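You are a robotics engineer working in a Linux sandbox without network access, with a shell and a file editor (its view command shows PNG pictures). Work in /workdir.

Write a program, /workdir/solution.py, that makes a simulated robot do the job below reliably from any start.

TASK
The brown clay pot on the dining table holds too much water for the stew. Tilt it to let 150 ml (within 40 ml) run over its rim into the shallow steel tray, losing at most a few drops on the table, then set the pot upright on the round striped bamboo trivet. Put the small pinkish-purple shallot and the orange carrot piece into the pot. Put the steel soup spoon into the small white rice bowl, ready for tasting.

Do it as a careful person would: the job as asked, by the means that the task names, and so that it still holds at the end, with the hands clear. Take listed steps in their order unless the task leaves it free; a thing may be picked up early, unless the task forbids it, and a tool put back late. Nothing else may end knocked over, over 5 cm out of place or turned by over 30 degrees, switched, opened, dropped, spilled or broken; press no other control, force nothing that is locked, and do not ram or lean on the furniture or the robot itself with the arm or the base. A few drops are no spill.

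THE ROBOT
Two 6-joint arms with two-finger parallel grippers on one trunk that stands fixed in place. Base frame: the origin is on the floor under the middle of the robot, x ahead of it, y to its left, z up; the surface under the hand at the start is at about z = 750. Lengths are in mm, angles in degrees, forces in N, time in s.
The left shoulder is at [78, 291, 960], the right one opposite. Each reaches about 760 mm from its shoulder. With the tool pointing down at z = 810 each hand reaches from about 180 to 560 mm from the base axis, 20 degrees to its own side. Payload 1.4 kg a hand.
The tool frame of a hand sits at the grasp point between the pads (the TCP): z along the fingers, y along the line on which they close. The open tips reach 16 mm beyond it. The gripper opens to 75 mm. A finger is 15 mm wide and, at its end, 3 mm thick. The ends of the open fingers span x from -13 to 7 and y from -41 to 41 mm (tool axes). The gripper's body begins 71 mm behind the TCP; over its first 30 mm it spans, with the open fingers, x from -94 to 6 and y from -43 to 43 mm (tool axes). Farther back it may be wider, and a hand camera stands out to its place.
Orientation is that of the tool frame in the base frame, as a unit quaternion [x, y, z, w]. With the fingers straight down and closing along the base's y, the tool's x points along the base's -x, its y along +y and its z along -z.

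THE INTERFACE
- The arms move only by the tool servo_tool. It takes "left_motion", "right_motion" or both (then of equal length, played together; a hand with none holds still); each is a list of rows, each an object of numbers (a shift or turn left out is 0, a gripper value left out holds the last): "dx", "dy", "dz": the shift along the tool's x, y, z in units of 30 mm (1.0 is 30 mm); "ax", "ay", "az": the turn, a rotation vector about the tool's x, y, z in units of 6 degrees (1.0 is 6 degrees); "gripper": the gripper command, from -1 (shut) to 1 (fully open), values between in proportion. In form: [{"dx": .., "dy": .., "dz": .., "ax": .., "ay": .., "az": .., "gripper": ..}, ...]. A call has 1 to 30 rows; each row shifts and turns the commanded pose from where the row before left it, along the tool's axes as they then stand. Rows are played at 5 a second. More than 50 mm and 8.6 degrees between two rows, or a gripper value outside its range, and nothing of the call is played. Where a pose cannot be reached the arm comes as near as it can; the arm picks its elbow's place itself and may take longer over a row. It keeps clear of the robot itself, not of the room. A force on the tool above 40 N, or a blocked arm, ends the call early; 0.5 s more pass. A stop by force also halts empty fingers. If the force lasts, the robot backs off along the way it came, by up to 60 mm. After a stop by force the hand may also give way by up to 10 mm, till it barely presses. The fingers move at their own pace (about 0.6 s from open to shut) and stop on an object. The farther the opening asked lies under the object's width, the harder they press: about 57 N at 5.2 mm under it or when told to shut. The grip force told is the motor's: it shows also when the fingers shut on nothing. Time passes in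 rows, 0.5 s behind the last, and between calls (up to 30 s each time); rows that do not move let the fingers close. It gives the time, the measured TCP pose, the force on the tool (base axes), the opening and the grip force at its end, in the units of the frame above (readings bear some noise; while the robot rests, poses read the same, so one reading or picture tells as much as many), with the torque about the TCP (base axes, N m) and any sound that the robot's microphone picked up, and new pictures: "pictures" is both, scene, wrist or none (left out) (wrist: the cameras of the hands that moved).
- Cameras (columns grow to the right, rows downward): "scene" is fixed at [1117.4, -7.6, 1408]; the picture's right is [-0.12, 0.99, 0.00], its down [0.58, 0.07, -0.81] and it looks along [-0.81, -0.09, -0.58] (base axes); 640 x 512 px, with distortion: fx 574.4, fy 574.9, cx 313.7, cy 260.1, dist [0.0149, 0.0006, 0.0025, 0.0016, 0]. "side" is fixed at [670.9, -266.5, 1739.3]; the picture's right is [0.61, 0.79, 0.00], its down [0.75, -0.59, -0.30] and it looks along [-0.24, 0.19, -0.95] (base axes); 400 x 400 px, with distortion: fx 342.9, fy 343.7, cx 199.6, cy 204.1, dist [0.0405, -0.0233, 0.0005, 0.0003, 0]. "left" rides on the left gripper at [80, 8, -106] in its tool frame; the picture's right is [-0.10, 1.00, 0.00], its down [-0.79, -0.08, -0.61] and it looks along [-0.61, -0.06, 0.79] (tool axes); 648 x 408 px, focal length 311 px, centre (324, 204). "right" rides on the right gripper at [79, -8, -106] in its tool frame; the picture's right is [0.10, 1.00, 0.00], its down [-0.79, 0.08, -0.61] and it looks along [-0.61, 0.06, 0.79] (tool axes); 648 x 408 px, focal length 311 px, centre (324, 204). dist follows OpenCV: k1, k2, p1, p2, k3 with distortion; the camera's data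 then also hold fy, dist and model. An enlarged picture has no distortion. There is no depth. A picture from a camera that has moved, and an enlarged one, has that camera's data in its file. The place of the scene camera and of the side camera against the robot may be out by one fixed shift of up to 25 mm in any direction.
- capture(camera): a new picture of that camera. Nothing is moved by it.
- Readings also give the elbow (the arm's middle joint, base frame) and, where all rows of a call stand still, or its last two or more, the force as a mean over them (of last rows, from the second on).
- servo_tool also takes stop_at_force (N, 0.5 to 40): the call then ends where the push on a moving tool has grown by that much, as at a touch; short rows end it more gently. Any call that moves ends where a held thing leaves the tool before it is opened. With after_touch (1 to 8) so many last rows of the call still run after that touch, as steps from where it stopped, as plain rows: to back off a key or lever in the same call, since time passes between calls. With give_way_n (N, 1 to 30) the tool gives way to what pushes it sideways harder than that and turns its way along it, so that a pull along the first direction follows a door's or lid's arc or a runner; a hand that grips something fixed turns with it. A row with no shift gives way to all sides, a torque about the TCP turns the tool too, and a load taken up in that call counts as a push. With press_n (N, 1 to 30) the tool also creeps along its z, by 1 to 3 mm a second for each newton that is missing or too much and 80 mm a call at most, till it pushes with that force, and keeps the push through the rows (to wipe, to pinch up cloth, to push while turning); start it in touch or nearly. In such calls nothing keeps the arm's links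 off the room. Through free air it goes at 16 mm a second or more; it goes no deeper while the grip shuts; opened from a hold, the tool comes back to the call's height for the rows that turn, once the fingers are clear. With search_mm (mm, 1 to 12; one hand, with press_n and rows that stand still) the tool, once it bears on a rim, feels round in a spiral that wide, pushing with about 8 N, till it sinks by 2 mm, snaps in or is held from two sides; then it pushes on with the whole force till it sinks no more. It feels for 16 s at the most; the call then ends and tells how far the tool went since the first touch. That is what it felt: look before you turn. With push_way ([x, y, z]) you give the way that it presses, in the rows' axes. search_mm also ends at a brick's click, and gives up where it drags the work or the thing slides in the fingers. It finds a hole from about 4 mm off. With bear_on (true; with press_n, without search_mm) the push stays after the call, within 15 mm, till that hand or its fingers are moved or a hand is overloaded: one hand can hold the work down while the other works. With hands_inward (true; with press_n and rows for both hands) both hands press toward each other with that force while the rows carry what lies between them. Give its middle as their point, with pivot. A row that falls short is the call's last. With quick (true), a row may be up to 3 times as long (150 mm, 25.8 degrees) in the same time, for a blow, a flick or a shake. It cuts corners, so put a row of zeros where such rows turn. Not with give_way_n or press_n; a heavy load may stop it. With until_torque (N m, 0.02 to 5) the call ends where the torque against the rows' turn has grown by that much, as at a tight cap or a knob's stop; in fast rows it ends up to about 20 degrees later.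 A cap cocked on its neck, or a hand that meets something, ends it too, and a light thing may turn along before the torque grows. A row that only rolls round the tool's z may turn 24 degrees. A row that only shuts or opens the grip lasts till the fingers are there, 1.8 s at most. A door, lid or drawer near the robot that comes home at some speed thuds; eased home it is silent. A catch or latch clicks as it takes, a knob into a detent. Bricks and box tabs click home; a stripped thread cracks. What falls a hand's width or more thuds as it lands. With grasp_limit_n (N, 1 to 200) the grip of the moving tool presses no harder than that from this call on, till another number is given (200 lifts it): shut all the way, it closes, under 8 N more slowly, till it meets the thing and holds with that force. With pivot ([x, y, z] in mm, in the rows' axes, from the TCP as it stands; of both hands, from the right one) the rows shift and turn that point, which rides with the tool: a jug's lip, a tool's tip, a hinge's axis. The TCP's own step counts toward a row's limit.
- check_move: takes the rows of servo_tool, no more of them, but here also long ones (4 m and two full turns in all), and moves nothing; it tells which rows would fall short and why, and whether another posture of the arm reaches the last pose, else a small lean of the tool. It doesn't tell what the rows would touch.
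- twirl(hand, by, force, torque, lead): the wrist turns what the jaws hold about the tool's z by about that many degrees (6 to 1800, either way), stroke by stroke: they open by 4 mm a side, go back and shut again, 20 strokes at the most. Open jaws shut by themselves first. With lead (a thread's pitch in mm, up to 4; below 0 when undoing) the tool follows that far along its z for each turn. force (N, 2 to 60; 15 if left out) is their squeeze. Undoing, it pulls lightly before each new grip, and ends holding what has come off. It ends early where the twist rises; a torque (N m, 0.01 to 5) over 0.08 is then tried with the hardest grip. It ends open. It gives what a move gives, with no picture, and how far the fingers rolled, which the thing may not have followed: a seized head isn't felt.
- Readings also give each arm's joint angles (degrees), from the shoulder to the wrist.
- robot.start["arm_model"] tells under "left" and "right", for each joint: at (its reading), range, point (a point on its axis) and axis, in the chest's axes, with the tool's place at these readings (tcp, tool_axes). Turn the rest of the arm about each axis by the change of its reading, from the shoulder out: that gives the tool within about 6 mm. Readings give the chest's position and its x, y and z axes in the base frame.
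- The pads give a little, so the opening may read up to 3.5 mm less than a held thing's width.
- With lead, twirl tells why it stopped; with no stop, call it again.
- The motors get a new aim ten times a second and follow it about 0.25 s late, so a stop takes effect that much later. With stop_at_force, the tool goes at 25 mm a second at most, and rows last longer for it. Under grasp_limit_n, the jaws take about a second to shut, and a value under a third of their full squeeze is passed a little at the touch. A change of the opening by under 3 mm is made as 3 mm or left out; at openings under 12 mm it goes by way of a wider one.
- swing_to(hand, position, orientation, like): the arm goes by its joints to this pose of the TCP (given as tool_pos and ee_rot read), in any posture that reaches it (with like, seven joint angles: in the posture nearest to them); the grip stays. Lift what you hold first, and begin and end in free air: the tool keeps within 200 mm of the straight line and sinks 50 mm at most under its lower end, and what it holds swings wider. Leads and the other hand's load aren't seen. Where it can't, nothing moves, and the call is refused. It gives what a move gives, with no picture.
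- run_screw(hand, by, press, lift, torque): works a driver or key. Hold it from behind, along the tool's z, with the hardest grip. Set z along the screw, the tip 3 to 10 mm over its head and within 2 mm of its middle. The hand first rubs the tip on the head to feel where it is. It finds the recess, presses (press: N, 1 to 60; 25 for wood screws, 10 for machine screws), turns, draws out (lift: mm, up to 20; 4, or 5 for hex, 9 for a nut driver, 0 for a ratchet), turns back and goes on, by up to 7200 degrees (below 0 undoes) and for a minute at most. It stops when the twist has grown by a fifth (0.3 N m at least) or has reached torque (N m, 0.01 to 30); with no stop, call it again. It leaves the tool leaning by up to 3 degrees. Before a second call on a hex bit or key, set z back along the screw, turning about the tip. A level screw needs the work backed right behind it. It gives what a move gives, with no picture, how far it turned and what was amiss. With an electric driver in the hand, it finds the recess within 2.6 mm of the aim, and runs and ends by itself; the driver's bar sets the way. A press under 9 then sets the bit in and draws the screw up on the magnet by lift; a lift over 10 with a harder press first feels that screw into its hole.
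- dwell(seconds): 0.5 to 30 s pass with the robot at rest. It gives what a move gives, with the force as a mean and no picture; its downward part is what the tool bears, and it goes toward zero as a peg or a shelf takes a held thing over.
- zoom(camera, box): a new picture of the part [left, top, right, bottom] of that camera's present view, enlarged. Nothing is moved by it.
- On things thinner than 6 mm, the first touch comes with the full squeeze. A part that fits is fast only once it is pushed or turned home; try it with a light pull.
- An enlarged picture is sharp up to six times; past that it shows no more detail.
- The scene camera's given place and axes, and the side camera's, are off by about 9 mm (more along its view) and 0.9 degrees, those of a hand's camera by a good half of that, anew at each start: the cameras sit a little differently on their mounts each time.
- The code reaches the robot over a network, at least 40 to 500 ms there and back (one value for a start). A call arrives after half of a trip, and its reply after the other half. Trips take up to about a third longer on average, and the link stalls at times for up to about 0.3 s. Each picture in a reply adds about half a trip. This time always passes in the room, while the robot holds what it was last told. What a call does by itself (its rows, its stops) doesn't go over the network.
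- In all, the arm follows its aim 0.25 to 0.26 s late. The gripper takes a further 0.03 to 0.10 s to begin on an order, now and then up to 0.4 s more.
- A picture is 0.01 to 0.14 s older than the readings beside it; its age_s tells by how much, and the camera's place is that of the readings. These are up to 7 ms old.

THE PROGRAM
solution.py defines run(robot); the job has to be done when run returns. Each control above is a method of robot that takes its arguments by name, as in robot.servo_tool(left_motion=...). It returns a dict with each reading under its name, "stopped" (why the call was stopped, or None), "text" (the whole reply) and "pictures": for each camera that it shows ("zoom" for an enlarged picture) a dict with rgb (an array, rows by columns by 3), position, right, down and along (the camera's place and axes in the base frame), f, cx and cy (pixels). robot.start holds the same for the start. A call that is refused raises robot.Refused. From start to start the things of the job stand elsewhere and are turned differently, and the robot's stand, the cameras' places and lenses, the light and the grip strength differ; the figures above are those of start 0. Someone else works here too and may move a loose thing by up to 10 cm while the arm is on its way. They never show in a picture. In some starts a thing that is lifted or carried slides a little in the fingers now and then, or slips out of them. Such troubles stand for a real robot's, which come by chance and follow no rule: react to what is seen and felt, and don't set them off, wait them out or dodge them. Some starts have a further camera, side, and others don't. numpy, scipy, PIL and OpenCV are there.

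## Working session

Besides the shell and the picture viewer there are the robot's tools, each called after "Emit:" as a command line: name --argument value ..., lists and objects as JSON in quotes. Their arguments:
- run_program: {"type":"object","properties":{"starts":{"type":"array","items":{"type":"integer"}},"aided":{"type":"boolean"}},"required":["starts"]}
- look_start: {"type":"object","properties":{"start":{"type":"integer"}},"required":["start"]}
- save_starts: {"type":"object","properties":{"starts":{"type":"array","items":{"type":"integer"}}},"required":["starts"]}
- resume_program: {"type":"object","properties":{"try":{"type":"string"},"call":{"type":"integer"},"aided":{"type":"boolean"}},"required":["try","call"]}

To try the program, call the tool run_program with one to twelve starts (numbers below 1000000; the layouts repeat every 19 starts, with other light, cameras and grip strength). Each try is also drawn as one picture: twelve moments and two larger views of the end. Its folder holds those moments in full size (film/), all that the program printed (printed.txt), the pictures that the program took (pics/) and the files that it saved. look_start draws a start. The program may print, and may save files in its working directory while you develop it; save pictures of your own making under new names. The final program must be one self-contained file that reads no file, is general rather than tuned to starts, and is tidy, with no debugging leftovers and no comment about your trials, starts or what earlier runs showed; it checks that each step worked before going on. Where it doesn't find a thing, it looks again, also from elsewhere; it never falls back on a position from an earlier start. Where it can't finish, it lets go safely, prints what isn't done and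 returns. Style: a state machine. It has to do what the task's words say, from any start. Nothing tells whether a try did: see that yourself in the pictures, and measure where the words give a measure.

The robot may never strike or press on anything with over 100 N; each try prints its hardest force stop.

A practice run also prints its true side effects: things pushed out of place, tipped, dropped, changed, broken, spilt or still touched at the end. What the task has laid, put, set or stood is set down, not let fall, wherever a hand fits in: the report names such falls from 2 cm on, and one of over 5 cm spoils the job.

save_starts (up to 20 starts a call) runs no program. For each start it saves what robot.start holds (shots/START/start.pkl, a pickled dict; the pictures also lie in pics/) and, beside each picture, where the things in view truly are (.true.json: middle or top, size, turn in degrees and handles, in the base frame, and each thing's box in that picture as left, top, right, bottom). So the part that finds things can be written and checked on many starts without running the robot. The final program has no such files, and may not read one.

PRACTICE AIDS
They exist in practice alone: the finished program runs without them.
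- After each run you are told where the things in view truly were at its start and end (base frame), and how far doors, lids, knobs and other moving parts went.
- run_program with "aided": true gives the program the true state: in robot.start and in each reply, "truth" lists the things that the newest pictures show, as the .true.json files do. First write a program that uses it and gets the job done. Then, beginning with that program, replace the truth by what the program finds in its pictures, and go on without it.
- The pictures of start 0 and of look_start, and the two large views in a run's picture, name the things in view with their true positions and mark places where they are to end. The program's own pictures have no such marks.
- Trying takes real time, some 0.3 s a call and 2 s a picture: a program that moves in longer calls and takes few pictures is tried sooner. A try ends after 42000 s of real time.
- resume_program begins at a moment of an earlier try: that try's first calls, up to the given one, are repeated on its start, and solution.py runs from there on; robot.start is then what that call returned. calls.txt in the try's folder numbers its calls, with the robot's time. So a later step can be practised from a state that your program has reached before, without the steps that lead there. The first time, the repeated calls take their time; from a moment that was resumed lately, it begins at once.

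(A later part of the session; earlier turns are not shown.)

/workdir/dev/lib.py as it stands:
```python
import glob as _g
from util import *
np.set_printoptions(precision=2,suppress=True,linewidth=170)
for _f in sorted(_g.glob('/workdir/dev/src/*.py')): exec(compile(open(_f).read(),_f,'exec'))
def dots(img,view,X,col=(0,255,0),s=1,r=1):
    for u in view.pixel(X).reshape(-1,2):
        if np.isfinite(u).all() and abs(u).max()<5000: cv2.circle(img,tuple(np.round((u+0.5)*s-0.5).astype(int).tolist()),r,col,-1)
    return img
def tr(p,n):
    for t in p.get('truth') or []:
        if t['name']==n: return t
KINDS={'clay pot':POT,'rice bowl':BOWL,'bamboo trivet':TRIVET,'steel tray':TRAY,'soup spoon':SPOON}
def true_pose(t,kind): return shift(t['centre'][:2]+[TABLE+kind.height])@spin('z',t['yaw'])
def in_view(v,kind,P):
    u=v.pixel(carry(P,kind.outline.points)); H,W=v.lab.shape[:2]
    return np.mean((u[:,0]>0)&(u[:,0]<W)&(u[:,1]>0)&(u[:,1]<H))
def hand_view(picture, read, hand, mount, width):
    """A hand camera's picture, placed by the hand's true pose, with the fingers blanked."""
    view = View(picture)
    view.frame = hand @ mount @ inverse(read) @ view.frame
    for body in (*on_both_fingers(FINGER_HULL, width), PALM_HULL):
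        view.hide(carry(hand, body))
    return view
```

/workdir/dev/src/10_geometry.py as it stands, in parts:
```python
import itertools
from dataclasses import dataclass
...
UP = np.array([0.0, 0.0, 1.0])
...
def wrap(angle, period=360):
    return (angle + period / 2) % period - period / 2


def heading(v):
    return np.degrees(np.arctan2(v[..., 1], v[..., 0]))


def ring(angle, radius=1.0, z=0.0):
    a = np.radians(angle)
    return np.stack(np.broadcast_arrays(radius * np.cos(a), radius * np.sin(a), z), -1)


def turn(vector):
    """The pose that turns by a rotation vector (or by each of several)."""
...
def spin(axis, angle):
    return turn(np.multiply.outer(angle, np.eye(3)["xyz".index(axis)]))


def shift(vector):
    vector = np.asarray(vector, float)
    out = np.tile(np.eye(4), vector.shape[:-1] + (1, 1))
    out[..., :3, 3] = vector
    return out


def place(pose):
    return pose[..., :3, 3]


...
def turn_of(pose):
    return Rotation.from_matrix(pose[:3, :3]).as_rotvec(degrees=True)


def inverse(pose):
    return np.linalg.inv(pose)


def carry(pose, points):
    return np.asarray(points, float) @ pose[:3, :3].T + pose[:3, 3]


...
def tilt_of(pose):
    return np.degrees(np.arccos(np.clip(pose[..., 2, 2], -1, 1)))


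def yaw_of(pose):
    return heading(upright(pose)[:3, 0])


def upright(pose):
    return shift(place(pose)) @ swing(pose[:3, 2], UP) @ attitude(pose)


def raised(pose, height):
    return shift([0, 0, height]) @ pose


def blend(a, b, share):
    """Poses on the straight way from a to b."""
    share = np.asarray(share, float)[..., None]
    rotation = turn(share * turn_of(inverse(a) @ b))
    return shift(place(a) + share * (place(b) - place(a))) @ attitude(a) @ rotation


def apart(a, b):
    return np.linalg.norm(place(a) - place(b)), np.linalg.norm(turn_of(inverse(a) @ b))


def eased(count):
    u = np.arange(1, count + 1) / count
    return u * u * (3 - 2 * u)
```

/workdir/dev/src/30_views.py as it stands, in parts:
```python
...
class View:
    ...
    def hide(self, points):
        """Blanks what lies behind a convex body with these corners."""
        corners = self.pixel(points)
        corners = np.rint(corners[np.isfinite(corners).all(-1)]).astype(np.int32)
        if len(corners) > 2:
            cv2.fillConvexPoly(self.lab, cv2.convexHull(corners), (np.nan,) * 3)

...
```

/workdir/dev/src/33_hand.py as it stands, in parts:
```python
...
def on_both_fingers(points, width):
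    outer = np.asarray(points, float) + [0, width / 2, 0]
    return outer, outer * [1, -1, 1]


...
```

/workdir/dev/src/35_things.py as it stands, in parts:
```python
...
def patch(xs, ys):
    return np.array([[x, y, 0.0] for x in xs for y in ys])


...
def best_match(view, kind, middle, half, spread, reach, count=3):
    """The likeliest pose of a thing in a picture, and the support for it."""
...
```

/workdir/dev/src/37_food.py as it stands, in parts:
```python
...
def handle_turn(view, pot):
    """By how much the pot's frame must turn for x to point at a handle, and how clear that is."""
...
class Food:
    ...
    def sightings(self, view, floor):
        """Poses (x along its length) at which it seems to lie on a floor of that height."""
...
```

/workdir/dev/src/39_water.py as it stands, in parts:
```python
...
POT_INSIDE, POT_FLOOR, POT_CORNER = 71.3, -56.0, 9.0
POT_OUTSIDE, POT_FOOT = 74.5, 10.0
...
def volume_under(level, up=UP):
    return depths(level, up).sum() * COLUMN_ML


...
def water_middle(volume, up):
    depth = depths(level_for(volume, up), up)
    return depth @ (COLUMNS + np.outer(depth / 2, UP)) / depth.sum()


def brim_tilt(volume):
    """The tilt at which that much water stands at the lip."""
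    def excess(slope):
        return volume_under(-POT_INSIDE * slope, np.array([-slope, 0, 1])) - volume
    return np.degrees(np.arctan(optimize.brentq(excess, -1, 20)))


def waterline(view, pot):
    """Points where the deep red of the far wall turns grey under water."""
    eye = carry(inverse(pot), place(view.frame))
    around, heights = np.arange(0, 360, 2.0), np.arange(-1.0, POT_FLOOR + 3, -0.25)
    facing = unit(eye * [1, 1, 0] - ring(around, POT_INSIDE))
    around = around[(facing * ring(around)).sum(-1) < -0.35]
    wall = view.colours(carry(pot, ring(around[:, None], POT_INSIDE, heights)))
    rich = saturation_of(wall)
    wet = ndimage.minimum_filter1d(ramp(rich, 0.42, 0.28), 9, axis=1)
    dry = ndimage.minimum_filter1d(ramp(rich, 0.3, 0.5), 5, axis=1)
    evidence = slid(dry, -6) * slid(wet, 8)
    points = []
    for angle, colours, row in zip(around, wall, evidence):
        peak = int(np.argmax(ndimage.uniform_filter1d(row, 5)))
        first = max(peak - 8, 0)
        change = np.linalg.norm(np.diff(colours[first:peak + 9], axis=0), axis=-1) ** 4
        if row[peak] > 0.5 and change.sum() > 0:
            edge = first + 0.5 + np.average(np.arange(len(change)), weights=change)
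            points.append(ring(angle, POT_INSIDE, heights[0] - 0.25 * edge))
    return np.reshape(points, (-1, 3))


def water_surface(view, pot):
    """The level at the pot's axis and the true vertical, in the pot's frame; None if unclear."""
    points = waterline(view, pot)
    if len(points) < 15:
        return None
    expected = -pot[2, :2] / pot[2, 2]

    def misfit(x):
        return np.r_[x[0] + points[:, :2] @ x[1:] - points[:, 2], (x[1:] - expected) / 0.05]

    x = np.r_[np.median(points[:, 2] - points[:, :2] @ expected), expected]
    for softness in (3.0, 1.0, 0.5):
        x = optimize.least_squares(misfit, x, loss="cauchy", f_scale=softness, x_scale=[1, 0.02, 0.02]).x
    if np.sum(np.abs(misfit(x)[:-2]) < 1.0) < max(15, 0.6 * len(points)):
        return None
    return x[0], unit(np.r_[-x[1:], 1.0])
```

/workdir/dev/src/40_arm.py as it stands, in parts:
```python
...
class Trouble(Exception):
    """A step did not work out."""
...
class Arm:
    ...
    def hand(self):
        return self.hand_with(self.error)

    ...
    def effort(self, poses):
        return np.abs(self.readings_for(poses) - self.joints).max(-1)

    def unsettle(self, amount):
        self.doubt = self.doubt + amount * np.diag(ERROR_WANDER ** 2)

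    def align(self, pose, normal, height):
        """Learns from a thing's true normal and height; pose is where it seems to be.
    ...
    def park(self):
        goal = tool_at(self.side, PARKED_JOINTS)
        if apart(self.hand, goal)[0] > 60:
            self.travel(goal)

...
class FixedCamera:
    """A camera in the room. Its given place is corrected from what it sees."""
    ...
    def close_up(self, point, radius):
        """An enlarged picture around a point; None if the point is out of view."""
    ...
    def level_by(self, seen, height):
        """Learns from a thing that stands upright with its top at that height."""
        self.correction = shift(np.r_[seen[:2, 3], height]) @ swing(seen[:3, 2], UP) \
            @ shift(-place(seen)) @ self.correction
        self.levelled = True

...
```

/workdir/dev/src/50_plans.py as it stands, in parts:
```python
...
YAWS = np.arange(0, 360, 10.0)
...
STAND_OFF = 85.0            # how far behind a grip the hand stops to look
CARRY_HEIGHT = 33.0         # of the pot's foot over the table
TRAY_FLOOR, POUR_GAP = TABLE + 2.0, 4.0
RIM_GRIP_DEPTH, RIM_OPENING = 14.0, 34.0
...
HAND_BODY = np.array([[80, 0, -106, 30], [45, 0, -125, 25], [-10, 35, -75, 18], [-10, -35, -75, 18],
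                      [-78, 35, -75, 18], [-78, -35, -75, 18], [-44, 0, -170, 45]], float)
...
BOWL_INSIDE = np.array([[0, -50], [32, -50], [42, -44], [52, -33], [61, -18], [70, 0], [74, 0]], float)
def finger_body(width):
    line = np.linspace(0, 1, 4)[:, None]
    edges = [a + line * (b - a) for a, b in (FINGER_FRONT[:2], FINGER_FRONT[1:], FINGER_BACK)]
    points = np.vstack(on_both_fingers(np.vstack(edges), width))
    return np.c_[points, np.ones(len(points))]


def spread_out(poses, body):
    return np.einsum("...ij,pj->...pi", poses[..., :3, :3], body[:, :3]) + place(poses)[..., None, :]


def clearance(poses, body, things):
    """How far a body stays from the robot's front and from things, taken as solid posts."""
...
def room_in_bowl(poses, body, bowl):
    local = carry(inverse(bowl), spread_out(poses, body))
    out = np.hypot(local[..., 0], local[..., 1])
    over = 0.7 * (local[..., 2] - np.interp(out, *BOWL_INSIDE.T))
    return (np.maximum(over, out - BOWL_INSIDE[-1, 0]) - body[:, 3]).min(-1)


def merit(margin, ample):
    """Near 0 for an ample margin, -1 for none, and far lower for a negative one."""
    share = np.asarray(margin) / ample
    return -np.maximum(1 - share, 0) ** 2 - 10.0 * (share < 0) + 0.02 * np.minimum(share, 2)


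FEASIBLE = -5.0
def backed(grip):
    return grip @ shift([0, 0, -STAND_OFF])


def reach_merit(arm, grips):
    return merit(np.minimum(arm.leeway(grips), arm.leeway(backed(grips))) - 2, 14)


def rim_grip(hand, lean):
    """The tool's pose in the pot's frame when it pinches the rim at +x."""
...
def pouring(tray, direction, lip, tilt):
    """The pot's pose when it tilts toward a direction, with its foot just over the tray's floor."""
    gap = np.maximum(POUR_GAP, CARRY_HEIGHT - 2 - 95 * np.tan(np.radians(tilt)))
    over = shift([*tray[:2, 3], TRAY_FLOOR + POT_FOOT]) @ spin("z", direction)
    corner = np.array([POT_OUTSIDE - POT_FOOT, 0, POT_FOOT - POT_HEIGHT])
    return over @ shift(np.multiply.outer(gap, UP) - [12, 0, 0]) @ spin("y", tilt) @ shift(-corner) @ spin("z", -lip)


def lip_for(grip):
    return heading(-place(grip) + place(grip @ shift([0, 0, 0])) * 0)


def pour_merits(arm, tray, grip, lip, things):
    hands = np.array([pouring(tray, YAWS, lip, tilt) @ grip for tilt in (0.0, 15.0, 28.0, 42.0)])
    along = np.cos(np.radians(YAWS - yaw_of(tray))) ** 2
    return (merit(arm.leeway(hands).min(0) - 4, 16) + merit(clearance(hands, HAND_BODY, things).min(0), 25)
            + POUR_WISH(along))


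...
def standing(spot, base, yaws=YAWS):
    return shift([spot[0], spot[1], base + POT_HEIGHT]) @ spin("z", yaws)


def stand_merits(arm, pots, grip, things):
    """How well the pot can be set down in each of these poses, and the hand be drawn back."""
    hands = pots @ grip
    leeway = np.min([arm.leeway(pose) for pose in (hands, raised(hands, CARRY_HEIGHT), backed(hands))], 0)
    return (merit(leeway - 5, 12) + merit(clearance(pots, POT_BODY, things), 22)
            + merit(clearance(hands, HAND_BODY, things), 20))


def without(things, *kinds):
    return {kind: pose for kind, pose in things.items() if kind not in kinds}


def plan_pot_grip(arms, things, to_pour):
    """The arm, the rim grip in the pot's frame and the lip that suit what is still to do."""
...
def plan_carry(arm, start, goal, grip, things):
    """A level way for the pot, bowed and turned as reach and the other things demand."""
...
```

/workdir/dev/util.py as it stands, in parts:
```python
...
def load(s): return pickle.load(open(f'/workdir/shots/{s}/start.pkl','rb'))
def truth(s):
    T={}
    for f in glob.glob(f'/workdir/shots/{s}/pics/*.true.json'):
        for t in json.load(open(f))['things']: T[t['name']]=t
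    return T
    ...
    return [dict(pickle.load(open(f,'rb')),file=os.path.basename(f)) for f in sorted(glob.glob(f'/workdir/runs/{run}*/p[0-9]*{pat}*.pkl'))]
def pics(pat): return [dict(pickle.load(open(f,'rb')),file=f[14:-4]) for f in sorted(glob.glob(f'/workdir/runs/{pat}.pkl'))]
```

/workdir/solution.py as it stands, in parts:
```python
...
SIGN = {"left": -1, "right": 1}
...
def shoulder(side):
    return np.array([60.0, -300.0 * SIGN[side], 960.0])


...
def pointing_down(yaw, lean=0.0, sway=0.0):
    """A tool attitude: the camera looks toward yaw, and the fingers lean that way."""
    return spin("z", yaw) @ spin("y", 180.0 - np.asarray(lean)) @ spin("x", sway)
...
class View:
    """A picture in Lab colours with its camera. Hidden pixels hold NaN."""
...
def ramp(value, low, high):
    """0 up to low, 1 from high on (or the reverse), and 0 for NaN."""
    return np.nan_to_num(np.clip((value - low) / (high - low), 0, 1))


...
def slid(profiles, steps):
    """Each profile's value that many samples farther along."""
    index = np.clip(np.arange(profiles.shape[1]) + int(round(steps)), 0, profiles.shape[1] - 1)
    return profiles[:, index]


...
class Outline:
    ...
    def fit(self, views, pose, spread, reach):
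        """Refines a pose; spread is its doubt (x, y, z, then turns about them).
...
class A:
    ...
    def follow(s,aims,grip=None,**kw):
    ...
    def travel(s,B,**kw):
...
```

```bash
cd /workdir/dev; python3 - <<'E'
s=open('src/50_plans.py').read()
i=s.index('def lip_for'); j=s.index('def pour_merits'); s=s[:i]+s[j:]
s+='''

def free_spots(near):
    """Places on the middle of the table, with a merit for lying near a place known to be free."""
    spots = patch(np.arange(350, 511, 40), np.arange(-80, 81, 40))
    return spots, -0.003 * np.linalg.norm((spots - near)[:, :2], axis=1)


def plan_pot_rest(arm, taker, grip, things, near):
    """Where to stand the pot on the table so that the taker can pick it up."""
    plans = []
    for spot, wish in zip(*free_spots(near)):
        pots = standing(spot, TABLE)
        grips = [spin("z", angle) @ rim_grip(hand, 25.0) for angle in (90, 270) for hand in (-1, 1)]
        merits = (stand_merits(arm, pots, grip, things) + wish
                  + np.max([reach_merit(taker, pots @ other) for other in grips], 0))
        plans.append((merits.max(), pots[np.argmax(merits)]))
    worth, pose = max(plans, key=lambda plan: plan[0])
    if worth < FEASIBLE:
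        raise Trouble("there is no free place for the pot")
    return pose


def downward(point, yaws, leans, pad):
    """Hand poses, for each yaw and lean, that put a point between the pads on a point."""
    yaws, leans = (grid.ravel() for grid in np.meshgrid(yaws, leans))
    return shift(point) @ pointing_down(yaws, leans) @ shift(-np.asarray(pad, float)), leans


def food_opening(food):
    return food.width + 19.0


def plan_food_grip(arm, food, items, things):
    """The best grip on a piece of food across its length, and its merit."""
    item, fingers = items[food], finger_body(food_opening(food))
    turns = YAWS if food.length < 1.3 * food.width else np.array([-10, 0, 10, 170, 180, 190])
    grips, leans = downward(place(item), yaw_of(item) + turns, (0, 8, 15, 22, 30), (-3, 0, 8))
    merits = (reach_merit(arm, grips) + merit(clearance(grips, HAND_BODY, things), 20)
              + merit(room_in_bowl(grips, fingers, things[BOWL]) + 8, 14)
              - 0.004 * np.abs(leans - 15) - 0.002 * arm.effort(backed(grips)))
    if len(turns) < len(YAWS):
        merits -= 0.02 * np.abs(wrap(heading(grips[:, :2, 1]) + 90 - yaw_of(item), 180))
    for other, pose in without(items, food).items():
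        local = carry(inverse(pose), spread_out(grips, fingers))
        local[..., 0] = np.maximum(np.abs(local[..., 0]) - (other.length - other.width) / 2, 0)
        merits += merit(np.linalg.norm(local, axis=-1).min(-1) - other.width / 2 + 6, 20)
    return grips[np.argmax(merits)], merits.max()


def plan_food_drop(arm, food, point, things):
    grips, leans = downward(point, YAWS, (0, 8, 15, 22, 30), (-3, 0, 8))
    local = carry(inverse(things[POT]), spread_out(grips, finger_body(food_opening(food))))
    room = np.maximum(POT_INSIDE - np.hypot(local[..., 0], local[..., 1]), local[..., 2]).min(-1)
    merits = (reach_merit(arm, grips) + merit(clearance(grips, HAND_BODY, things), 20) + merit(room, 18)
              - 0.004 * np.abs(leans - 12) - 0.002 * arm.effort(backed(grips)))
    return grips[np.argmax(merits)], merits.max()


SPOON_OPENING = 34.0
SPOON_GRIPS = downward((-6, 0, -5), (0, 180), (0, 8, 15, 22, 30), (-2, 0, 10.5))[0]


def spoon_take_merits(arm, spoons, grip, things):
    hands = spoons @ grip
    return (reach_merit(arm, hands) + merit(clearance(hands, HAND_BODY, things), 20)
            + merit(clearance(hands, finger_body(SPOON_OPENING), without(things, POT)) + 6, 12))


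def plan_spoon_lay(arm, grip, things):
    """The spoon's pose with its scoop on the bowl's floor and its handle on the rim, and the merit."""
    scoop = shift([8, 0, BOWL_INSIDE[0, 1] + 8]) @ spin("y", 29.0) @ shift([-44, 0, SPOON.height])
    spoons = shift(place(things[BOWL])) @ spin("z", YAWS) @ scoop
    hands = spoons @ grip
    merits = (reach_merit(arm, hands) + merit(clearance(hands, HAND_BODY, things), 20)
              + merit(room_in_bowl(hands, finger_body(SPOON_OPENING), things[BOWL]), 10)
              - 0.002 * arm.effort(hands))
    return spoons[np.argmax(merits)], merits.max()


def plan_spoon_grip(arms, things):
    """The arm and the grip, in the spoon's frame; best is one that also reaches the bowl."""
    others, plans = without(things, SPOON), []
    for arm, grip in itertools.product(arms, SPOON_GRIPS):
        take = spoon_take_merits(arm, things[SPOON], grip, others)
        if take > FEASIBLE:
            plans.append((take + max(plan_spoon_lay(arm, grip, others)[1], -1.6), arm, grip))
    if not plans:
        raise Trouble("no hand can reach the spoon")
    return max(plans, key=lambda plan: plan[0])[1:]


def plan_spoon_rest(arm, taker, grip, things, near):
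    """Where to lay the spoon on the table so that the taker can pick it up."""
    body, plans = np.array([[-55, 0, -5, 14], [0, 0, -5, 14], [44, 0, -5, 24]], float), []
    for spot, wish in zip(*free_spots(near)):
        spoons = shift(spot + UP * (TABLE + SPOON.height)) @ spin("z", YAWS)
        merits = (spoon_take_merits(arm, spoons, grip, things) + merit(clearance(spoons, body, things), 40) + wish
                  + np.max([spoon_take_merits(taker, spoons, other, things) for other in SPOON_GRIPS[2:8]], 0))
        plans.append((merits.max(), spoons[np.argmax(merits)]))
    worth, pose = max(plans, key=lambda plan: plan[0])
    if worth < FEASIBLE:
        raise Trouble("there is no free place for the spoon")
    return pose
'''
open('src/50_plans.py','w').write(s)

s=open('src/39_water.py').read()
i=s.index('def water_surface'); s=s[:i]+'''def water_seen(view, pot):
    """The ml in the pot by the waterline in a picture; None if it is unclear."""
    points, up = waterline(view, pot), pot[2, :3]
    levels = points @ up / up[2]
    if len(levels) < 15:
        return None
    middle = levels[np.argmax((np.abs(levels - levels[:, None]) < 1.5).sum(1))]
    agreeing = levels[np.abs(levels - middle) < 2.5]
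    return volume_under(np.median(agreeing), up) if len(agreeing) > max(12, len(levels) / 2) else None
'''
s=s.replace('''def brim_tilt(volume):
    """The tilt at which that much water stands at the lip."""
    def excess(slope):
        return volume_under(-POT_INSIDE * slope, np.array([-slope, 0, 1])) - volume
    return np.degrees(np.arctan(optimize.brentq(excess, -1, 20)))
''','''def brim_volume(tilt):
    """The ml that stand up to the lip at a tilt."""
    slope = np.tan(np.radians(tilt))
    return volume_under(-POT_INSIDE * slope, np.array([-slope, 0, 1]))


def brim_tilt(volume):
    return optimize.brentq(lambda tilt: brim_volume(tilt) - volume, -45, 89)
''')
s=s.replace('''    wet = ndimage.minimum_filter1d(ramp(rich, 0.42, 0.28), 9, axis=1)
    dry = ndimage.minimum_filter1d(ramp(rich, 0.3, 0.5), 5, axis=1)
    evidence = slid(dry, -6) * slid(wet, 8)
''','''    above = slid(ndimage.minimum_filter1d(np.nan_to_num(rich, nan=0), 5, axis=1), -6)
    below = slid(ndimage.maximum_filter1d(np.nan_to_num(rich, nan=1), 9, axis=1), 8)
    evidence = ramp(above - below, 0.04, 0.3) * ramp(below, 0.42, 0.28)
''').replace('row[peak] > 0.5','row[peak] > 0.3')
open('src/39_water.py','w').write(s)
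E
cat > src/60_job.py <<'E'
# ----------------------------------------------------------------------------
# The job, as a state machine. Each state returns the next one.
# ----------------------------------------------------------------------------

WANTED_ML = 150.0
LIP_HOLDS_BACK = 1.3        # degrees of tilt beyond the brim that water stands without running
POT_WEIGHT, WATER_WEIGHT = 4.6, 0.00981     # N, and N a ml
POUR_PACE = 0.2             # degrees a row while water runs
FOOD_GRIP, SPOON_GRIP, FULL_GRIP = 12.0, 30.0, 200.0
TABLE_MIDDLE, TABLE_HALF = np.array([420.0, 0.0, TABLE]), (270, 470)
ATTEMPTS = 7

POUR = "pour 150 ml into the tray"
STAND = "stand the pot on the trivet"
ADD_SHALLOT = "put the shallot into the pot"
ADD_CARROT = "put the carrot piece into the pot"
LAY_SPOON = "put the spoon into the rice bowl"
FOODS = {ADD_SHALLOT: SHALLOT, ADD_CARROT: CARROT}


def span(a, b):
    """The distance between two poses over the table."""
    return np.linalg.norm((place(a) - place(b))[:2])


class Job:
    def __init__(self, robot):
        self.robot = robot
        self.arms = [Arm(robot, side) for side in ("right", "left")]
        self.cameras = [FixedCamera(robot, name) for name in ("scene", "side") if name in robot.start["pictures"]]
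        self.todo = [POUR, STAND, ADD_SHALLOT, ADD_CARROT, LAY_SPOON]
        self.things, self.items = {}, {}        # last known poses of the dishes and of the food
        self.arm = self.arms[0]                 # the arm at work
        self.held, self.hold = None, None       # what it holds, and its pose in the tool frame
        self.full = self.water = None           # ml in the pot at first, and now
        self.lip = self.direction = None        # of the pour: in the pot's frame and in the room
        self.cleared = TABLE_MIDDLE             # a place from which something was taken away

    def run(self):
        state, failures = self.survey, Counter()
        while state is not None:
            note('STATE', state.__name__)  #DEV
            try:
                state = state()
            except (Trouble, self.robot.Refused) as trouble:
                print(f"Trouble: {trouble}.")
                failures[self.todo[0] if self.todo else None] += 1
                if max(failures.values()) > ATTEMPTS + 3:
                    break
                state = self.recover if max(failures.values()) < ATTEMPTS else self.give_up
        print("Not done: " + "; ".join(self.todo) + "." if self.todo else "The job is done.")

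    def next_step(self):
        if not self.todo:
            return self.clear_hands
        if not {POT, TRAY, TRIVET, BOWL} <= {*self.things, self.held}:
            return self.survey
        take, bring = {POUR: (self.take_pot, self.carry_to_tray), STAND: (self.take_pot, self.stand_pot),
                       LAY_SPOON: (self.take_spoon, self.lay_spoon)}.get(self.todo[0], (self.take_food, self.drop_food))
        return take if self.held is None else bring

    def finish_step(self):
        self.todo.pop(0)
        return self.next_step()

    # Looking -----------------------------------------------------------------

    def other_arm(self):
        return next(arm for arm in self.arms if arm is not self.arm)

    def use(self, arm):
        self.arm = arm
        self.other_arm().park()

    def top_of(self, kind, pose):
        """The height of a thing's top, by what it stands on."""
        for base, lift in ((TRIVET, TRIVET_HEIGHT), (TRAY, TRAY_FLOOR - TABLE)):
            if kind is POT and base in self.things and span(pose, self.things[base]) < 70:
                return TABLE + lift + kind.height
        return TABLE + kind.height

    def flat(self, kind, pose):
        return raised(upright(pose), self.top_of(kind, pose) - pose[2, 3])

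    def blank_pot(self, view):
        pot = self.arm.hand @ self.hold if self.held is POT else self.things.get(POT)
        if pot is not None:
            view.hide(carry(pot, np.vstack([ring(AROUND, POT_OUTSIDE + 3, z) for z in (2, -POT_HEIGHT)])))
        return view

    def seen_by(self, camera, kind):
        """Where a fixed camera shows a thing; None if it does not."""
        doubt = (4.0, 0.5) if camera.levelled else (15.0, 1.5)
        spread = [10, 10, doubt[0], doubt[1], doubt[1], 4 if kind.period else 0]
        clear = self.blank_pot if self.held is POT else lambda view: view
        rough, support, score = best_match(clear(camera.view()), kind, TABLE_MIDDLE + UP * kind.height,
                                           TABLE_HALF, spread, 10)
        note('rough', camera.name, kind.name, rough if rough is None else place(rough), support, score)  #DEV
        zoom = camera.close_up(place(rough), kind.radius + 25) if support * score > 0.08 else None
        if zoom is None:
            return None
        pose, support = kind.outline.fit([clear(zoom)], rough, spread, 8, least=0.55)
        note('zoomed', place(pose), yaw_of(pose), support)  #DEV
        if support < 0.6:
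            return None
        return pose @ spin("z", handle_turn(zoom, pose)[0]) if kind is POT else pose

    def glance(self, kind):
        """Renews a thing's place from the fixed cameras; tells whether one showed it."""
        for camera in self.cameras:
            pose = self.seen_by(camera, kind)
            if pose is not None:
                self.things[kind] = self.flat(kind, pose)
                return True
        return False

    def vantages(self, near):
        """Takes the hands to places from which they see the table, those near a point first."""
        spots = patch((330, 480), (-300, -100, 100, 300))
        for spot in sorted(spots, key=lambda spot: np.linalg.norm((spot - near)[:2])):
            self.use(self.arms[int(spot[1] > 0)])
            yaw = heading(spot - shoulder(self.arm.side))
            self.arm.travel(shift(spot + ring(yaw, -50, 950)) @ pointing_down(yaw), opening=FULL_OPENING)
            yield spot

    def find(self, kind):
        """Finds a thing; the hands make way or go searching if need be."""
        if self.glance(kind):
            return
        for arm in self.arms:
            arm.park()
        if self.glance(kind):
            return
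        for spot in self.vantages(place(self.things[kind]) if kind in self.things else TABLE_MIDDLE):
            if self.look_at(kind, shift(spot), 190):
                return
        raise Trouble(f"the {kind.name} is not to be seen")

    def look_at(self, kind, near, half=120):
        """Renews a thing's place from the hand's camera; returns the view if it showed it."""
        view, middle = self.arm.view(), np.r_[near[:2, 3], self.top_of(kind, near)]
        spread = [12, 12, 3, 0.3, 0.3, 4] if kind is SPOON else [15, 15, 15, 4, 4, 4 if kind.period else 0]
        pose, support, score = best_match(view, kind, middle, (half, half), spread, 16)
        note('look', kind.name, pose if pose is None else place(pose), support, score)  #DEV
        if support < 0.55 or score < 0.2:
            return None
        if kind is POT:
            turned, clear = handle_turn(view, pose)
            known = POT in self.things and (clear < 0.3 or abs(wrap(turned + yaw_of(pose) - yaw_of(self.things[POT]), 180)) < 15)
            pose = pose @ spin("z", yaw_of(self.things[POT]) - yaw_of(pose) if known else turned)
        if kind is not SPOON:
            pose = self.arm.align(pose, UP, self.top_of(kind, pose))
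        self.things[kind] = self.flat(kind, pose)
        view.frame = self.things[kind] @ inverse(pose) @ self.arm.hand @ self.arm.eye
        return view

    def hover(self, kind, goal_at, **options):
        """Stops short of a goal and looks at the thing until the goal stays put.

        goal_at gives the goal from the latest view. Returns the goal and that view.
        """
        goal = goal_at(None)
        for _ in range(4):
            self.arm.travel(backed(goal), **options)
            view = self.look_at(kind, self.things[kind])
            if view is None:
                self.find(kind)
            aimed, goal = goal, goal_at(view)
            if view is not None and np.all(np.less(apart(aimed, goal), (22, 15))):
                return goal, view
        raise Trouble(f"the hand's camera does not show the {kind.name} where it should be")

    # The pot -----------------------------------------------------------------

    def survey(self):
        for arm in self.arms:
            arm.park()
        for camera in self.cameras:
            pot = self.seen_by(camera, POT)
            if pot is not None:
                camera.level_by(pot, TABLE + POT_HEIGHT)
        for kind in (POT, TRAY, TRIVET, BOWL):
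            self.find(kind)
        self.glance(SPOON)
        return self.next_step()

    def pot_from_room(self, pot, reach):
        """The first good fit of the pot's rim by a fixed camera: the camera, its view and the pose."""
        for camera in self.cameras:
            zoom = camera.close_up(place(pot), POT.radius + reach) if camera.levelled else None
            if zoom is not None:
                seen, support = POT.outline.fit([zoom], pot, [reach / 2] * 3 + [3, 3, 3], reach)
                note('room', camera.name, place(seen) - place(pot), tilt_of(seen), support)  #DEV
                if support > 0.5:
                    return camera, zoom, seen
        return None

    def take_pot(self):
        self.find(POT)
        planned = self.things[POT]
        arm, grip, self.lip = plan_pot_grip(self.arms, self.things, POUR in self.todo)
        self.use(arm)
        goal, view = self.hover(POT, lambda _: self.things[POT] @ grip, opening=RIM_OPENING)
        pot = self.things[POT]
        if span(pot, planned) > 55 or abs(wrap(yaw_of(pot) - yaw_of(planned))) > 12:
            raise Trouble("the pot is not where it was")
        amounts = [water_seen(view, pot)]
        found = self.pot_from_room(pot, 45)
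        if found:
            camera, zoom, seen = found
            if abs(wrap(handle_turn(zoom, seen)[0], 180)) > 15:
                raise Trouble("the pot has been turned")
            camera.tie(seen, pot)
            amounts.append(water_seen(zoom, upright(seen)))
        note('water', amounts)  #DEV
        amounts = [amount for amount in amounts if amount]
        if not amounts:
            raise Trouble("the water's level is not to be seen")
        self.water = amounts[0]
        self.full = self.full or self.water

        arm.line(goal, pace=15.0)
        pot, support = POT.outline.fit([arm.view()], pot, [5, 5, 4, 1.5, 1.5, 0], 12)
        note('at rim', place(pot) - place(self.things[POT]), support)  #DEV
        if support < 0.35:
            raise Trouble("the pot is not between the fingers")
        if apart(arm.hand, pot @ grip)[0] > 3:
            arm.line(upright(pot) @ grip, pace=5.0)
        arm.grip(26, 18, 0, force=FULL_GRIP)
        self.held, self.hold = POT, inverse(arm.hand) @ pot
        self.check_grip()
        self.cleared = place(self.things.pop(POT))
        self.lift_pot()
        return self.next_step()

    def check_grip(self):
        low, high = {POT: (3, 14), SPOON: (5, 16), SHALLOT: (19, 37), CARROT: (17, 31)}[self.held]
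        note('width', self.arm.width)  #DEV
        if not low < self.arm.width < high:
            name, self.held = self.held.name, None
            raise Trouble(f"the {name} is not in the fingers")

    def pot_load(self, pot):
        water = max(min(self.water, brim_volume(tilt_of(pot) - LIP_HOLDS_BACK)), 1.0)
        weight = POT_WEIGHT + WATER_WEIGHT * water
        middle = POT_WEIGHT * -0.62 * POT_HEIGHT * UP + WATER_WEIGHT * water * water_middle(water, pot[2, :3])
        return weight, carry(self.hold, middle / weight)

    def move_pot(self, pots, borne=1.0, touching=False):
        """Takes the held pot through poses; borne is the share of its weight that the hand bears."""
        loads = [(share * weight, point) for share, (weight, point)
                 in zip(np.broadcast_to(borne, len(pots)), map(self.pot_load, pots))]
        self.arm.follow(pots @ inverse(self.hold), loads, touching=touching)
        self.check_grip()

    def watch_pot(self):
        """Measures how the pot sits in the fingers and in the room; returns its pose and the ml seen."""
        arm = self.arm
        view = arm.view()
        pot, support = POT.outline.fit([view], arm.hand @ self.hold, [6, 6, 6, 4, 4, 4], 14)
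        note('hold', place(inverse(arm.hand) @ pot), turn_of(inverse(arm.hand @ self.hold) @ pot), support)  #DEV
        if support > 0.35:
            self.hold = inverse(arm.hand) @ pot
        found = self.pot_from_room(arm.hand @ self.hold, 20)
        if found is None and support <= 0.35:
            raise Trouble("the pot is not to be seen in the fingers")
        amounts = []
        if found:
            camera, zoom, seen = found
            camera.tie(seen, arm.align(arm.hand @ self.hold, seen[:3, 2], seen[2, 3]))
            amounts.append(water_seen(zoom, seen))
        view.frame, pot = arm.hand @ arm.eye, arm.hand @ self.hold
        amounts.append(water_seen(view, pot))
        note('watch', place(pot), tilt_of(pot), amounts)  #DEV
        return pot, [amount for amount in amounts if amount]

    def lift_pot(self):
        start = self.arm.hand @ self.hold
        self.arm.unsettle(6.0)
        goal = raised(upright(start), 14) @ shift(place(inverse(self.hold))) \
            @ turn(-2.5 * np.cross(UP, ring(self.lip))) @ shift(-place(inverse(self.hold)))
        share = np.r_[np.zeros(3), eased(8)]
        self.move_pot(blend(start, goal, share), np.r_[eased(7), np.ones(4)], touching=True)
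        pot, _ = self.watch_pot()
        level = raised(upright(pot), TABLE + CARRY_HEIGHT + POT_HEIGHT - pot[2, 3])
        self.move_pot(blend(pot, level, eased(6)))

    def carry_pot(self, goal):
        start = self.arm.hand @ self.hold
        self.move_pot(plan_carry(self.arm, start, goal, inverse(self.hold), self.things))

    def confirm(self, kind):
        """Renews the place of a thing that the pot partly hides; tells whether it was seen."""
        views = [self.arm.view()] + [camera.close_up(place(self.things[kind]), kind.radius + 40)
                                     for camera in self.cameras[:1] if camera.levelled]
        pose, support = kind.outline.fit([self.blank_pot(view) for view in views if view], self.things[kind],
                                         [8, 8, 1, 0.3, 0.3, 2 if kind.period else 0], 14, least=0.3)
        note('confirm', kind.name, place(pose) - place(self.things[kind]), support)  #DEV
        if support > 0.5:
            self.things[kind] = self.flat(kind, pose)
        return support > 0.5 or self.glance(kind)

    def carry_to_tray(self):
        self.glance(TRAY)
        for _ in range(3):
            tray, grip = self.things[TRAY], inverse(self.hold)
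            merits = (pour_merits(self.arm, tray, grip, self.lip, without(self.things, TRAY))
                      - 0.002 * self.arm.effort(pouring(tray, YAWS, self.lip, 0.0) @ grip))
            if merits.max() < FEASIBLE:
                raise Trouble("the tray is out of reach")
            self.direction = YAWS[np.argmax(merits)]
            note('direction', self.direction, wrap(self.direction - yaw_of(tray), 180), merits.max())  #DEV
            self.carry_pot(pouring(tray, self.direction, self.lip, 0.0))
            self.watch_pot()
            if not self.confirm(TRAY):
                raise Trouble("the tray is not to be seen under the pot")
            if span(tray, self.things[TRAY]) < 25:
                return self.pour
        raise Trouble("the tray does not stay in its place")

    def tilt_pot(self, tilt, pace):
        """Tilts the pot over the tray, mending on the way what its pose is off."""
        pot = self.arm.hand @ self.hold
        now = np.degrees(np.arcsin(pot[:3, 2] @ ring(self.direction)))
        start = pouring(self.things[TRAY], self.direction, self.lip, now)
        count = int(max(abs(tilt - now) / pace, apart(start, pot)[0] / 3)) + 3
        share = eased(count) if pace > 0.5 else np.arange(1, count + 1) / count
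        mend = blend(pot, start, np.minimum(np.arange(1, count + 1) / min(count, 6), 1))
        self.move_pot(pouring(self.things[TRAY], self.direction, self.lip, now + share * (tilt - now))
                      @ inverse(start) @ mend)

    def pour(self):
        first = brim_tilt(self.water)
        last = brim_tilt(self.full - WANTED_ML) + LIP_HOLDS_BACK
        note('tilts', first, last)  #DEV
        self.tilt_pot(first - 4, 1.6)
        self.watch_pot()
        self.tilt_pot(first, 0.8)
        for tilt in (last - 2.0, last):
            self.tilt_pot(tilt, POUR_PACE)
            pot, _ = self.watch_pot()
        self.robot.dwell(seconds=1.5)
        self.water = min(self.water, brim_volume(tilt_of(pot) - LIP_HOLDS_BACK))
        note('expected', self.full - self.water)  #DEV
        self.tilt_pot(tilt_of(pot) - 7, 1.0)
        self.robot.dwell(seconds=1.5)
        self.tilt_pot(0.0, 1.6)
        return self.check_pour

    def check_pour(self):
        _, amounts = self.watch_pot()
        self.water = np.mean(amounts + [self.water])
        print(f"About {self.full - self.water:.0f} ml have been poured.")
        return self.pour if self.full - self.water < WANTED_ML - 28 else self.finish_step()

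    def set_pot_down(self, goal):
        start = self.arm.hand @ self.hold
        self.move_pot(blend(start, raised(goal, -3), np.r_[eased(11), np.ones(4)]),
                      np.r_[np.ones(9), 1 - eased(6)], touching=True)
        self.things[POT] = goal
        self.let_go(RIM_OPENING)

    def let_go(self, opening, rise=STAND_OFF):
        self.arm.grip(opening)
        self.held, self.arm.load = None, NO_LOAD
        self.arm.unsettle(3.0)
        self.arm.line(self.arm.hand @ shift([0, 0, -rise]))

    def stand_pot(self):
        self.glance(TRIVET)
        self.glance(BOWL)
        for _ in range(3):
            trivet, grip = self.things[TRIVET], inverse(self.hold)
            pots = standing(place(trivet), TABLE + TRIVET_HEIGHT)
            merits = (stand_merits(self.arm, pots, grip, without(self.things, TRIVET))
                      - 0.001 * self.arm.effort(pots @ grip))
            note('stand', merits.max())  #DEV
            if merits.max() < FEASIBLE:
                return self.pass_pot
            goal = pots[np.argmax(merits)]
            self.carry_pot(raised(goal, CARRY_HEIGHT - TRIVET_HEIGHT))
            self.watch_pot()
            self.confirm(TRIVET)
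            if span(trivet, self.things[TRIVET]) < 15:
                self.set_pot_down(shift(place(self.things[TRIVET]) - place(trivet)) @ goal)
                return self.check_pot
        raise Trouble("the trivet does not stay in its place")

    def pass_pot(self):
        """Stands the pot on the table for the other hand to take."""
        self.glance(SPOON)
        goal = plan_pot_rest(self.arm, self.other_arm(), inverse(self.hold), self.things, self.cleared)
        self.carry_pot(raised(goal, CARRY_HEIGHT))
        self.watch_pot()
        self.set_pot_down(goal)
        self.use(self.other_arm())
        return self.next_step()

    def check_pot(self):
        view = self.look_at(POT, self.things[POT], 40)
        if view is None:
            self.find(POT)
        else:
            note('water after', self.full - (water_seen(view, self.things[POT]) or 0))  #DEV
        self.confirm(TRIVET)
        note('off centre', span(self.things[POT], self.things[TRIVET]))  #DEV
        if span(self.things[POT], self.things[TRIVET]) > 22:
            raise Trouble("the pot does not stand on the middle of the trivet")
        return self.finish_step()

    # The food ----------------------------------------------------------------

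    def foods_in(self, view):
        """The pieces of food that a view shows in the bowl."""
        bowl, found = self.things[BOWL], {}
        for food in FOODS.values():
            poses = food.sightings(view, bowl[2, 3] + BOWL_INSIDE[0, 1])
            found.update({food: pose for pose in poses[::-1] if span(pose, bowl) < BOWL_RIM - 12})
        return found

    def food_on_table(self, food, view, near, within):
        """The nearest place, clear of the dishes, where a view shows a piece of food."""
        poses = [pose for pose in food.sightings(view, TABLE) if span(pose, near) < within
                 and all(span(pose, self.things[kind]) > POT_RIM for kind in (POT, BOWL))]
        return min(poses, key=lambda pose: span(pose, near), default=None)

    def take_food(self):
        food = FOODS[self.todo[0]]
        self.find(BOWL)
        self.items = {food: raised(self.things[BOWL], BOWL_INSIDE[0, 1] + food.width / 2)}
        self.use(max(self.arms, key=lambda arm: plan_food_grip(arm, food, self.items, self.things)[1]))

        def goal_at(view):
            if view is not None:
                self.items = self.foods_in(view)
                note('foods', {f.name: place(p) for f, p in self.items.items()})  #DEV
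            if food not in self.items:
                raise Missing
            return self.food_grip(food)

        try:
            goal, _ = self.hover(BOWL, goal_at, opening=food_opening(food))
        except Missing:
            return self.seek_food
        return self.pick_food(food, goal)

    def food_grip(self, food):
        goal, worth = plan_food_grip(self.arm, food, self.items, self.things)
        note('food grip', worth)  #DEV
        if worth < FEASIBLE:
            raise Trouble(f"there is no room to grip the {food.name}")
        return goal

    def pick_food(self, food, goal):
        self.descend(goal)
        self.arm.grip(0, force=FOOD_GRIP)
        self.held = food
        self.check_grip()
        self.arm.line(backed(self.arm.hand))
        self.check_grip()
        return self.next_step()

    def descend(self, goal):
        self.arm.line(goal @ shift([0, 0, -22]))
        self.arm.line(goal, pace=7.0, touching=True)

    def seek_food(self):
        """Looks for a piece of food that has left the bowl."""
        raise Trouble("the food is not in the bowl")

    def drop_food(self):
        food = self.held
        aside = ring(yaw_of(self.things[BOWL]), 18.0 if food is SHALLOT else -18.0, POT_FLOOR + food.width / 2 + 6)

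        def goal_at(_):
            self.check_grip()
            goal, worth = plan_food_drop(self.arm, food, place(self.things[POT]) + aside, self.things)
            if worth < FEASIBLE:
                raise Trouble("the pot is out of reach")
            return goal

        goal, _ = self.hover(POT, goal_at)
        self.descend(goal)
        self.check_grip()
        self.let_go(food_opening(food))
        return self.check_food

    def check_food(self):
        food = FOODS[self.todo[0]]
        view = self.look_at(POT, self.things[POT], 40)
        note('in pot', view and [place(p) - place(self.things[POT]) for p in food.sightings(view, self.things[POT][2, 3] + POT_FLOOR)])  #DEV
        return self.finish_step()

    # The spoon ---------------------------------------------------------------

    def take_spoon(self):
        self.find(SPOON)
        planned = self.things[SPOON]
        arm, grip = plan_spoon_grip(self.arms, self.things)
        self.use(arm)

        def goal_at(_):
            if np.any(np.greater(apart(self.things[SPOON], planned), (50, 20))):
                raise Trouble("the spoon is not where it was")
            return self.things[SPOON] @ grip

        goal, _ = self.hover(SPOON, goal_at, opening=SPOON_OPENING)
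        self.descend(goal)
        arm.grip(0, force=SPOON_GRIP)
        self.held, self.hold = SPOON, inverse(grip)
        self.check_grip()
        del self.things[SPOON]
        arm.line(raised(arm.hand, STAND_OFF))
        self.check_grip()
        return self.next_step()

    def lay_spoon(self):
        grip = inverse(self.hold)
        if plan_spoon_lay(self.arm, grip, self.things)[1] < FEASIBLE:
            return self.pass_spoon

        def goal_at(_):
            self.check_grip()
            return plan_spoon_lay(self.arm, grip, self.things)[0] @ grip

        goal, _ = self.hover(BOWL, goal_at)
        self.descend(goal)
        self.check_grip()
        self.let_go(SPOON_OPENING)
        return self.check_spoon

    def pass_spoon(self):
        """Lays the spoon on the table for the other hand to take."""
        grip = inverse(self.hold)
        spoon = plan_spoon_rest(self.arm, self.other_arm(), grip, self.things, self.cleared)
        self.arm.travel(backed(spoon @ grip))
        self.descend(spoon @ grip)
        self.check_grip()
        self.things[SPOON] = spoon
        self.let_go(SPOON_OPENING)
        self.use(self.other_arm())
        return self.next_step()

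    def check_spoon(self):
        self.look_at(BOWL, self.things[BOWL], 40)
        return self.finish_step()

    # Endings -----------------------------------------------------------------

    def recover(self):
        if self.held is not None:
            self.arm.grip(0)
            self.check_grip()
        elif self.arm.hand[2, 3] < TABLE + 90:
            self.let_go(max(self.arm.width, RIM_OPENING))
        return self.next_step()

    def clear_hands(self):
        for arm in self.arms:
            arm.park()

    def give_up(self):
        if self.held is POT:
            self.pass_pot()
        return self.clear_hands


class Missing(Exception):
    """The food is not in the bowl."""


def run(robot):
    Job(robot).run()
E
sed -i 's/^import itertools$/import itertools\nfrom collections import Counter/' src/10_geometry.py
cat > devhead.py <<'E'


import pickle, time
np.set_printoptions(precision=1,suppress=True,linewidth=200)
LOG=[]; NOW=[0.0,0]; JOB=[None]
def note(*a):
    f=lambda x: f'{x:.2f}' if isinstance(x,(float,np.floating)) else ('['+' '.join(map(f,x))+']' if isinstance(x,(list,tuple)) else str(x))
    line=f'{NOW[0]:.1f} #{NOW[1]} '+' '.join(map(f,a)); LOG.append(line)
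    with open('log.txt','a') as o: o.write(line+'\n')
class Spy:
    def __init__(s,r): s.r=r; s.start=r.start; s.Refused=r.Refused
    def __getattr__(s,name):
        def call(**kw):
            o=getattr(s.r,name)(**kw); NOW[1]+=1; NOW[0]=o.get('time_s',NOW[0]); j=JOB[0]
            if o.get('stopped'): note('STOPPED',o['stopped'],o['text'][:300])
            if name=='servo_tool':
                sd='left' if 'left_motion' in kw else 'right'
                note('   .',sd,np.array(o[sd+'_tool_pos']),'F',np.array(o[sd+'_wrist_force']),'w',o[sd+'_width'],o[sd+'_grip_force'],[l for l in o['text'].split('\n') if l and not l.startswith(('left','right','chest','time'))] or '')
            for k,p in (o.get('pictures') or {}).items():
                cam=kw.get('camera',k)
                d=dict(p,tag=cam,truth=o.get('truth'),hand={a.side:a.hand for a in j.arms},eye={a.side:a.eye for a in j.arms},width={a.side:a.width for a in j.arms},
                       hold=j.hold,held=j.held and j.held.name,side=j.arm.side,things={k_.name:v for k_,v in j.things.items()},correction={c.name:c.correction for c in j.cameras},t=NOW[0])
                d['rgb']=cv2.imencode('.png',p['rgb'])[1]
                pickle.dump(d,open(f'p{NOW[1]:03d}_{"z" if k=="zoom" else ""}{cam}.pkl','wb'))
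                if o.get('truth'): note('      truth',[(t['name'][:9],t['centre'],t['yaw'],t.get('tilt')) for t in o['truth'] if t['name'] in WATCH])
            return o
        return call
WATCH=()
def run(robot):
    job=Job(Spy(robot)); JOB[0]=job
    setup(job,robot)
    job.run()
def setup(job,robot): pass
E
cat > build.py <<'E'
import sys,glob,re
parts=[open(f).read().strip('\n') for f in sorted(glob.glob('/workdir/dev/src/*.py'))]
s='\n\n\n'.join(parts)+'\n'
if sys.argv[1]=='final':
    s=''.join(l for l in s.splitlines(True) if '#DEV' not in l)
else:
    s+=open('/workdir/dev/devhead.py').read()
    for f in sys.argv[2:]: s+='\n'+open('/workdir/dev/'+f).read()
compile(s,'solution.py','exec'); open('/workdir/solution.py','w').write(s); print(len(s.splitlines()),'lines')
E
cat > dry.py <<'E'
WATCH=('shallot','carrot piece','soup spoon')
def setup(job,robot): job.todo=job.todo[2:]
E
python3 - <<'E'
s=open('/workdir/dev/util.py').read()
s=s.replace("def pics(pat): return [dict(pickle.load(open(f,'rb')),file=f[14:-4]) for f in sorted(glob.glob(f'/workdir/runs/{pat}.pkl'))]",
"""def pics(pat):
    P=[dict(pickle.load(open(f,'rb')),file=f[14:-4]) for f in sorted(glob.glob(f'/workdir/runs/{pat}.pkl'))]
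    for p in P:
        if p['rgb'].ndim<3: p['rgb']=cv2.imdecode(p['rgb'],1)
    return P""")
open('/workdir/dev/util.py','w').write(s)
open('/workdir/dev/lib.py','a').write('''
def note(*a): pass
def view_of(p,blank=True):
    v=View(p); c=p['tag']
    if c in SIGN:
        H=p['hand'][c]; v.frame=H@p['eye'][c]
        if blank:
            for body in (*on_both_fingers(FINGER_HULL,p['width'][c]),PALM_HULL): v.hide(carry(H,body))
    else: v.frame=p['correction'][c]@v.frame
    return v
def small(p,w=420): return cv2.resize(p['rgb'],(w,int(w*p['rgb'].shape[0]/p['rgb'].shape[1])),interpolation=cv2.INTER_AREA)
''')
E
python3 build.py dev dry.py; python3 -c "import pyflakes" 
```

```text
1791 linesTraceback (most recent call last):
  File "<string>", line 1, in <module>
    import pyflakes
ModuleNotFoundError: No module named 'pyflakes'
```

```bash
cd /workdir/dev; wc -l src/*; cat > t20.py <<'E'
from lib import *
import time
class R: pass
for s in range(19):
    r=R(); r.start=load(s); T=truth(s)
    arms=[Arm(r,sd) for sd in ('right','left')]
    th={k:true_pose(T[n],k) for n,k in KINDS.items()}
    t=time.time(); arm,grip,lip=plan_pot_grip(arms,th,True); t1=time.time()-t
    lean=180-tilt_of(grip); oth=without(th,POT)
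    m=pour_merits(arm,th[TRAY],grip,lip,without(oth,TRAY)); d=YAWS[m>m.max()-0.15]
    pots=standing(place(th[TRIVET]),758); sm=stand_merits(arm,pots,grip,without(oth,TRIVET))
    A=raised(th[POT],33); B=pouring(th[TRAY],YAWS[m.argmax()],lip,0.); 
    t=time.time(); w1=plan_carry(arm,A,B,grip,oth); t2=time.time()-t
    if sm.max()>FEASIBLE: C=raised(pots[sm.argmax()],25); rel=''
    else:
        C=plan_pot_rest(arm,arms[1],grip,oth,place(th[POT])); a2,g2,_=plan_pot_grip(arms,{**th,POT:C},False); rel=f'RELAY {place(C)} {a2.side} {stand_merits(a2,pots,g2,without(oth,TRIVET)).max():.2f}'; C=raised(C,33)
    w2=plan_carry(arm,B,C,grip,oth)
    print(s,arm.side,f'lean {lean:.0f} lip {lip:.0f} pour {m.max():.2f} dirs {wrap(d).min():.0f}..{wrap(d).max():.0f} stand {sm.max():.2f} rows {len(w1)} {len(w2)} t {t1:.1f} {t2:.1f}',rel,end=' | ')
    c0=place(th[POT]); th[POT]=pots[sm.argmax()]
    items={F:shift(T[F.name]['centre'])@spin('z',T[F.name]['yaw']) for F in (SHALLOT,CARROT)}
    o=[plan_food_grip(arms[1],F,items,th) for F in items]+[plan_food_drop(arms[1],CARROT,place(th[POT])+[0,18,-37],th)]
    print(*[f'{w:.2f}/{180-tilt_of(g):.0f}' for g,w in o],end=' | ')
    a,g=plan_spoon_grip(arms,th); oth=without(th,SPOON); lay=plan_spoon_lay(a,g,oth)[1]
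    print(a.side,f'{180-tilt_of(g):.0f} {spoon_take_merits(a,th[SPOON],g,oth):.2f} {lay:.2f}',end=' ')
    if lay<FEASIBLE:
        t=time.time(); th[SPOON]=plan_spoon_rest(a,arms[1],g,oth,c0); a,g=plan_spoon_grip(arms,th); print(place(th[SPOON]),a.side,f'{plan_spoon_lay(a,g,oth)[1]:.2f} t {time.time()-t:.1f}',end='')
    print()
E
python3 t20.py
```

```text
  115 src/10_geometry.py
   72 src/20_kinematics.py
  159 src/30_views.py
   44 src/33_hand.py
  173 src/35_things.py
   61 src/37_food.py
   80 src/39_water.py
  204 src/40_arm.py
  264 src/50_plans.py
  573 src/60_job.py
 1745 total
0 right lean 20 lip 270 pour 0.08 dirs -160..-60 stand 0.12 rows 22 23 t 0.1 0.0  | -0.64/30 -0.62/30 -0.09/15 | left 8 -0.12 -0.26 
1 right lean 35 lip 450 pour 0.08 dirs 70..120 stand -0.22 rows 20 34 t 0.1 0.0  | -0.33/8 -0.23/0 -0.13/0 | left 8 0.12 -0.10 
2 right lean 35 lip 270 pour 0.07 dirs -140..-60 stand -0.34 rows 22 26 t 0.1 0.0  | -0.82/22 -0.63/30 -0.10/0 | left 0 0.09 -0.02 Traceback (most recent call last):
  File "/workdir/dev/t20.py", line 16, in <module>
    C=plan_pot_rest(arm,arms[1],grip,oth,place(th[POT])); a2,g2,_=plan_pot_grip(arms,{**th,POT:C},False); rel=f'RELAY {place(C)} {a2.side} {stand_merits(a2,pots,g2,without(oth,TRIVET)).max():.2f}'; C=raised(C,33)
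  File "/workdir/dev/src/50_plans.py", line 180, in plan_pot_rest
    raise Trouble("there is no free place for the pot")
lib.Trouble: there is no free place for the pot
```

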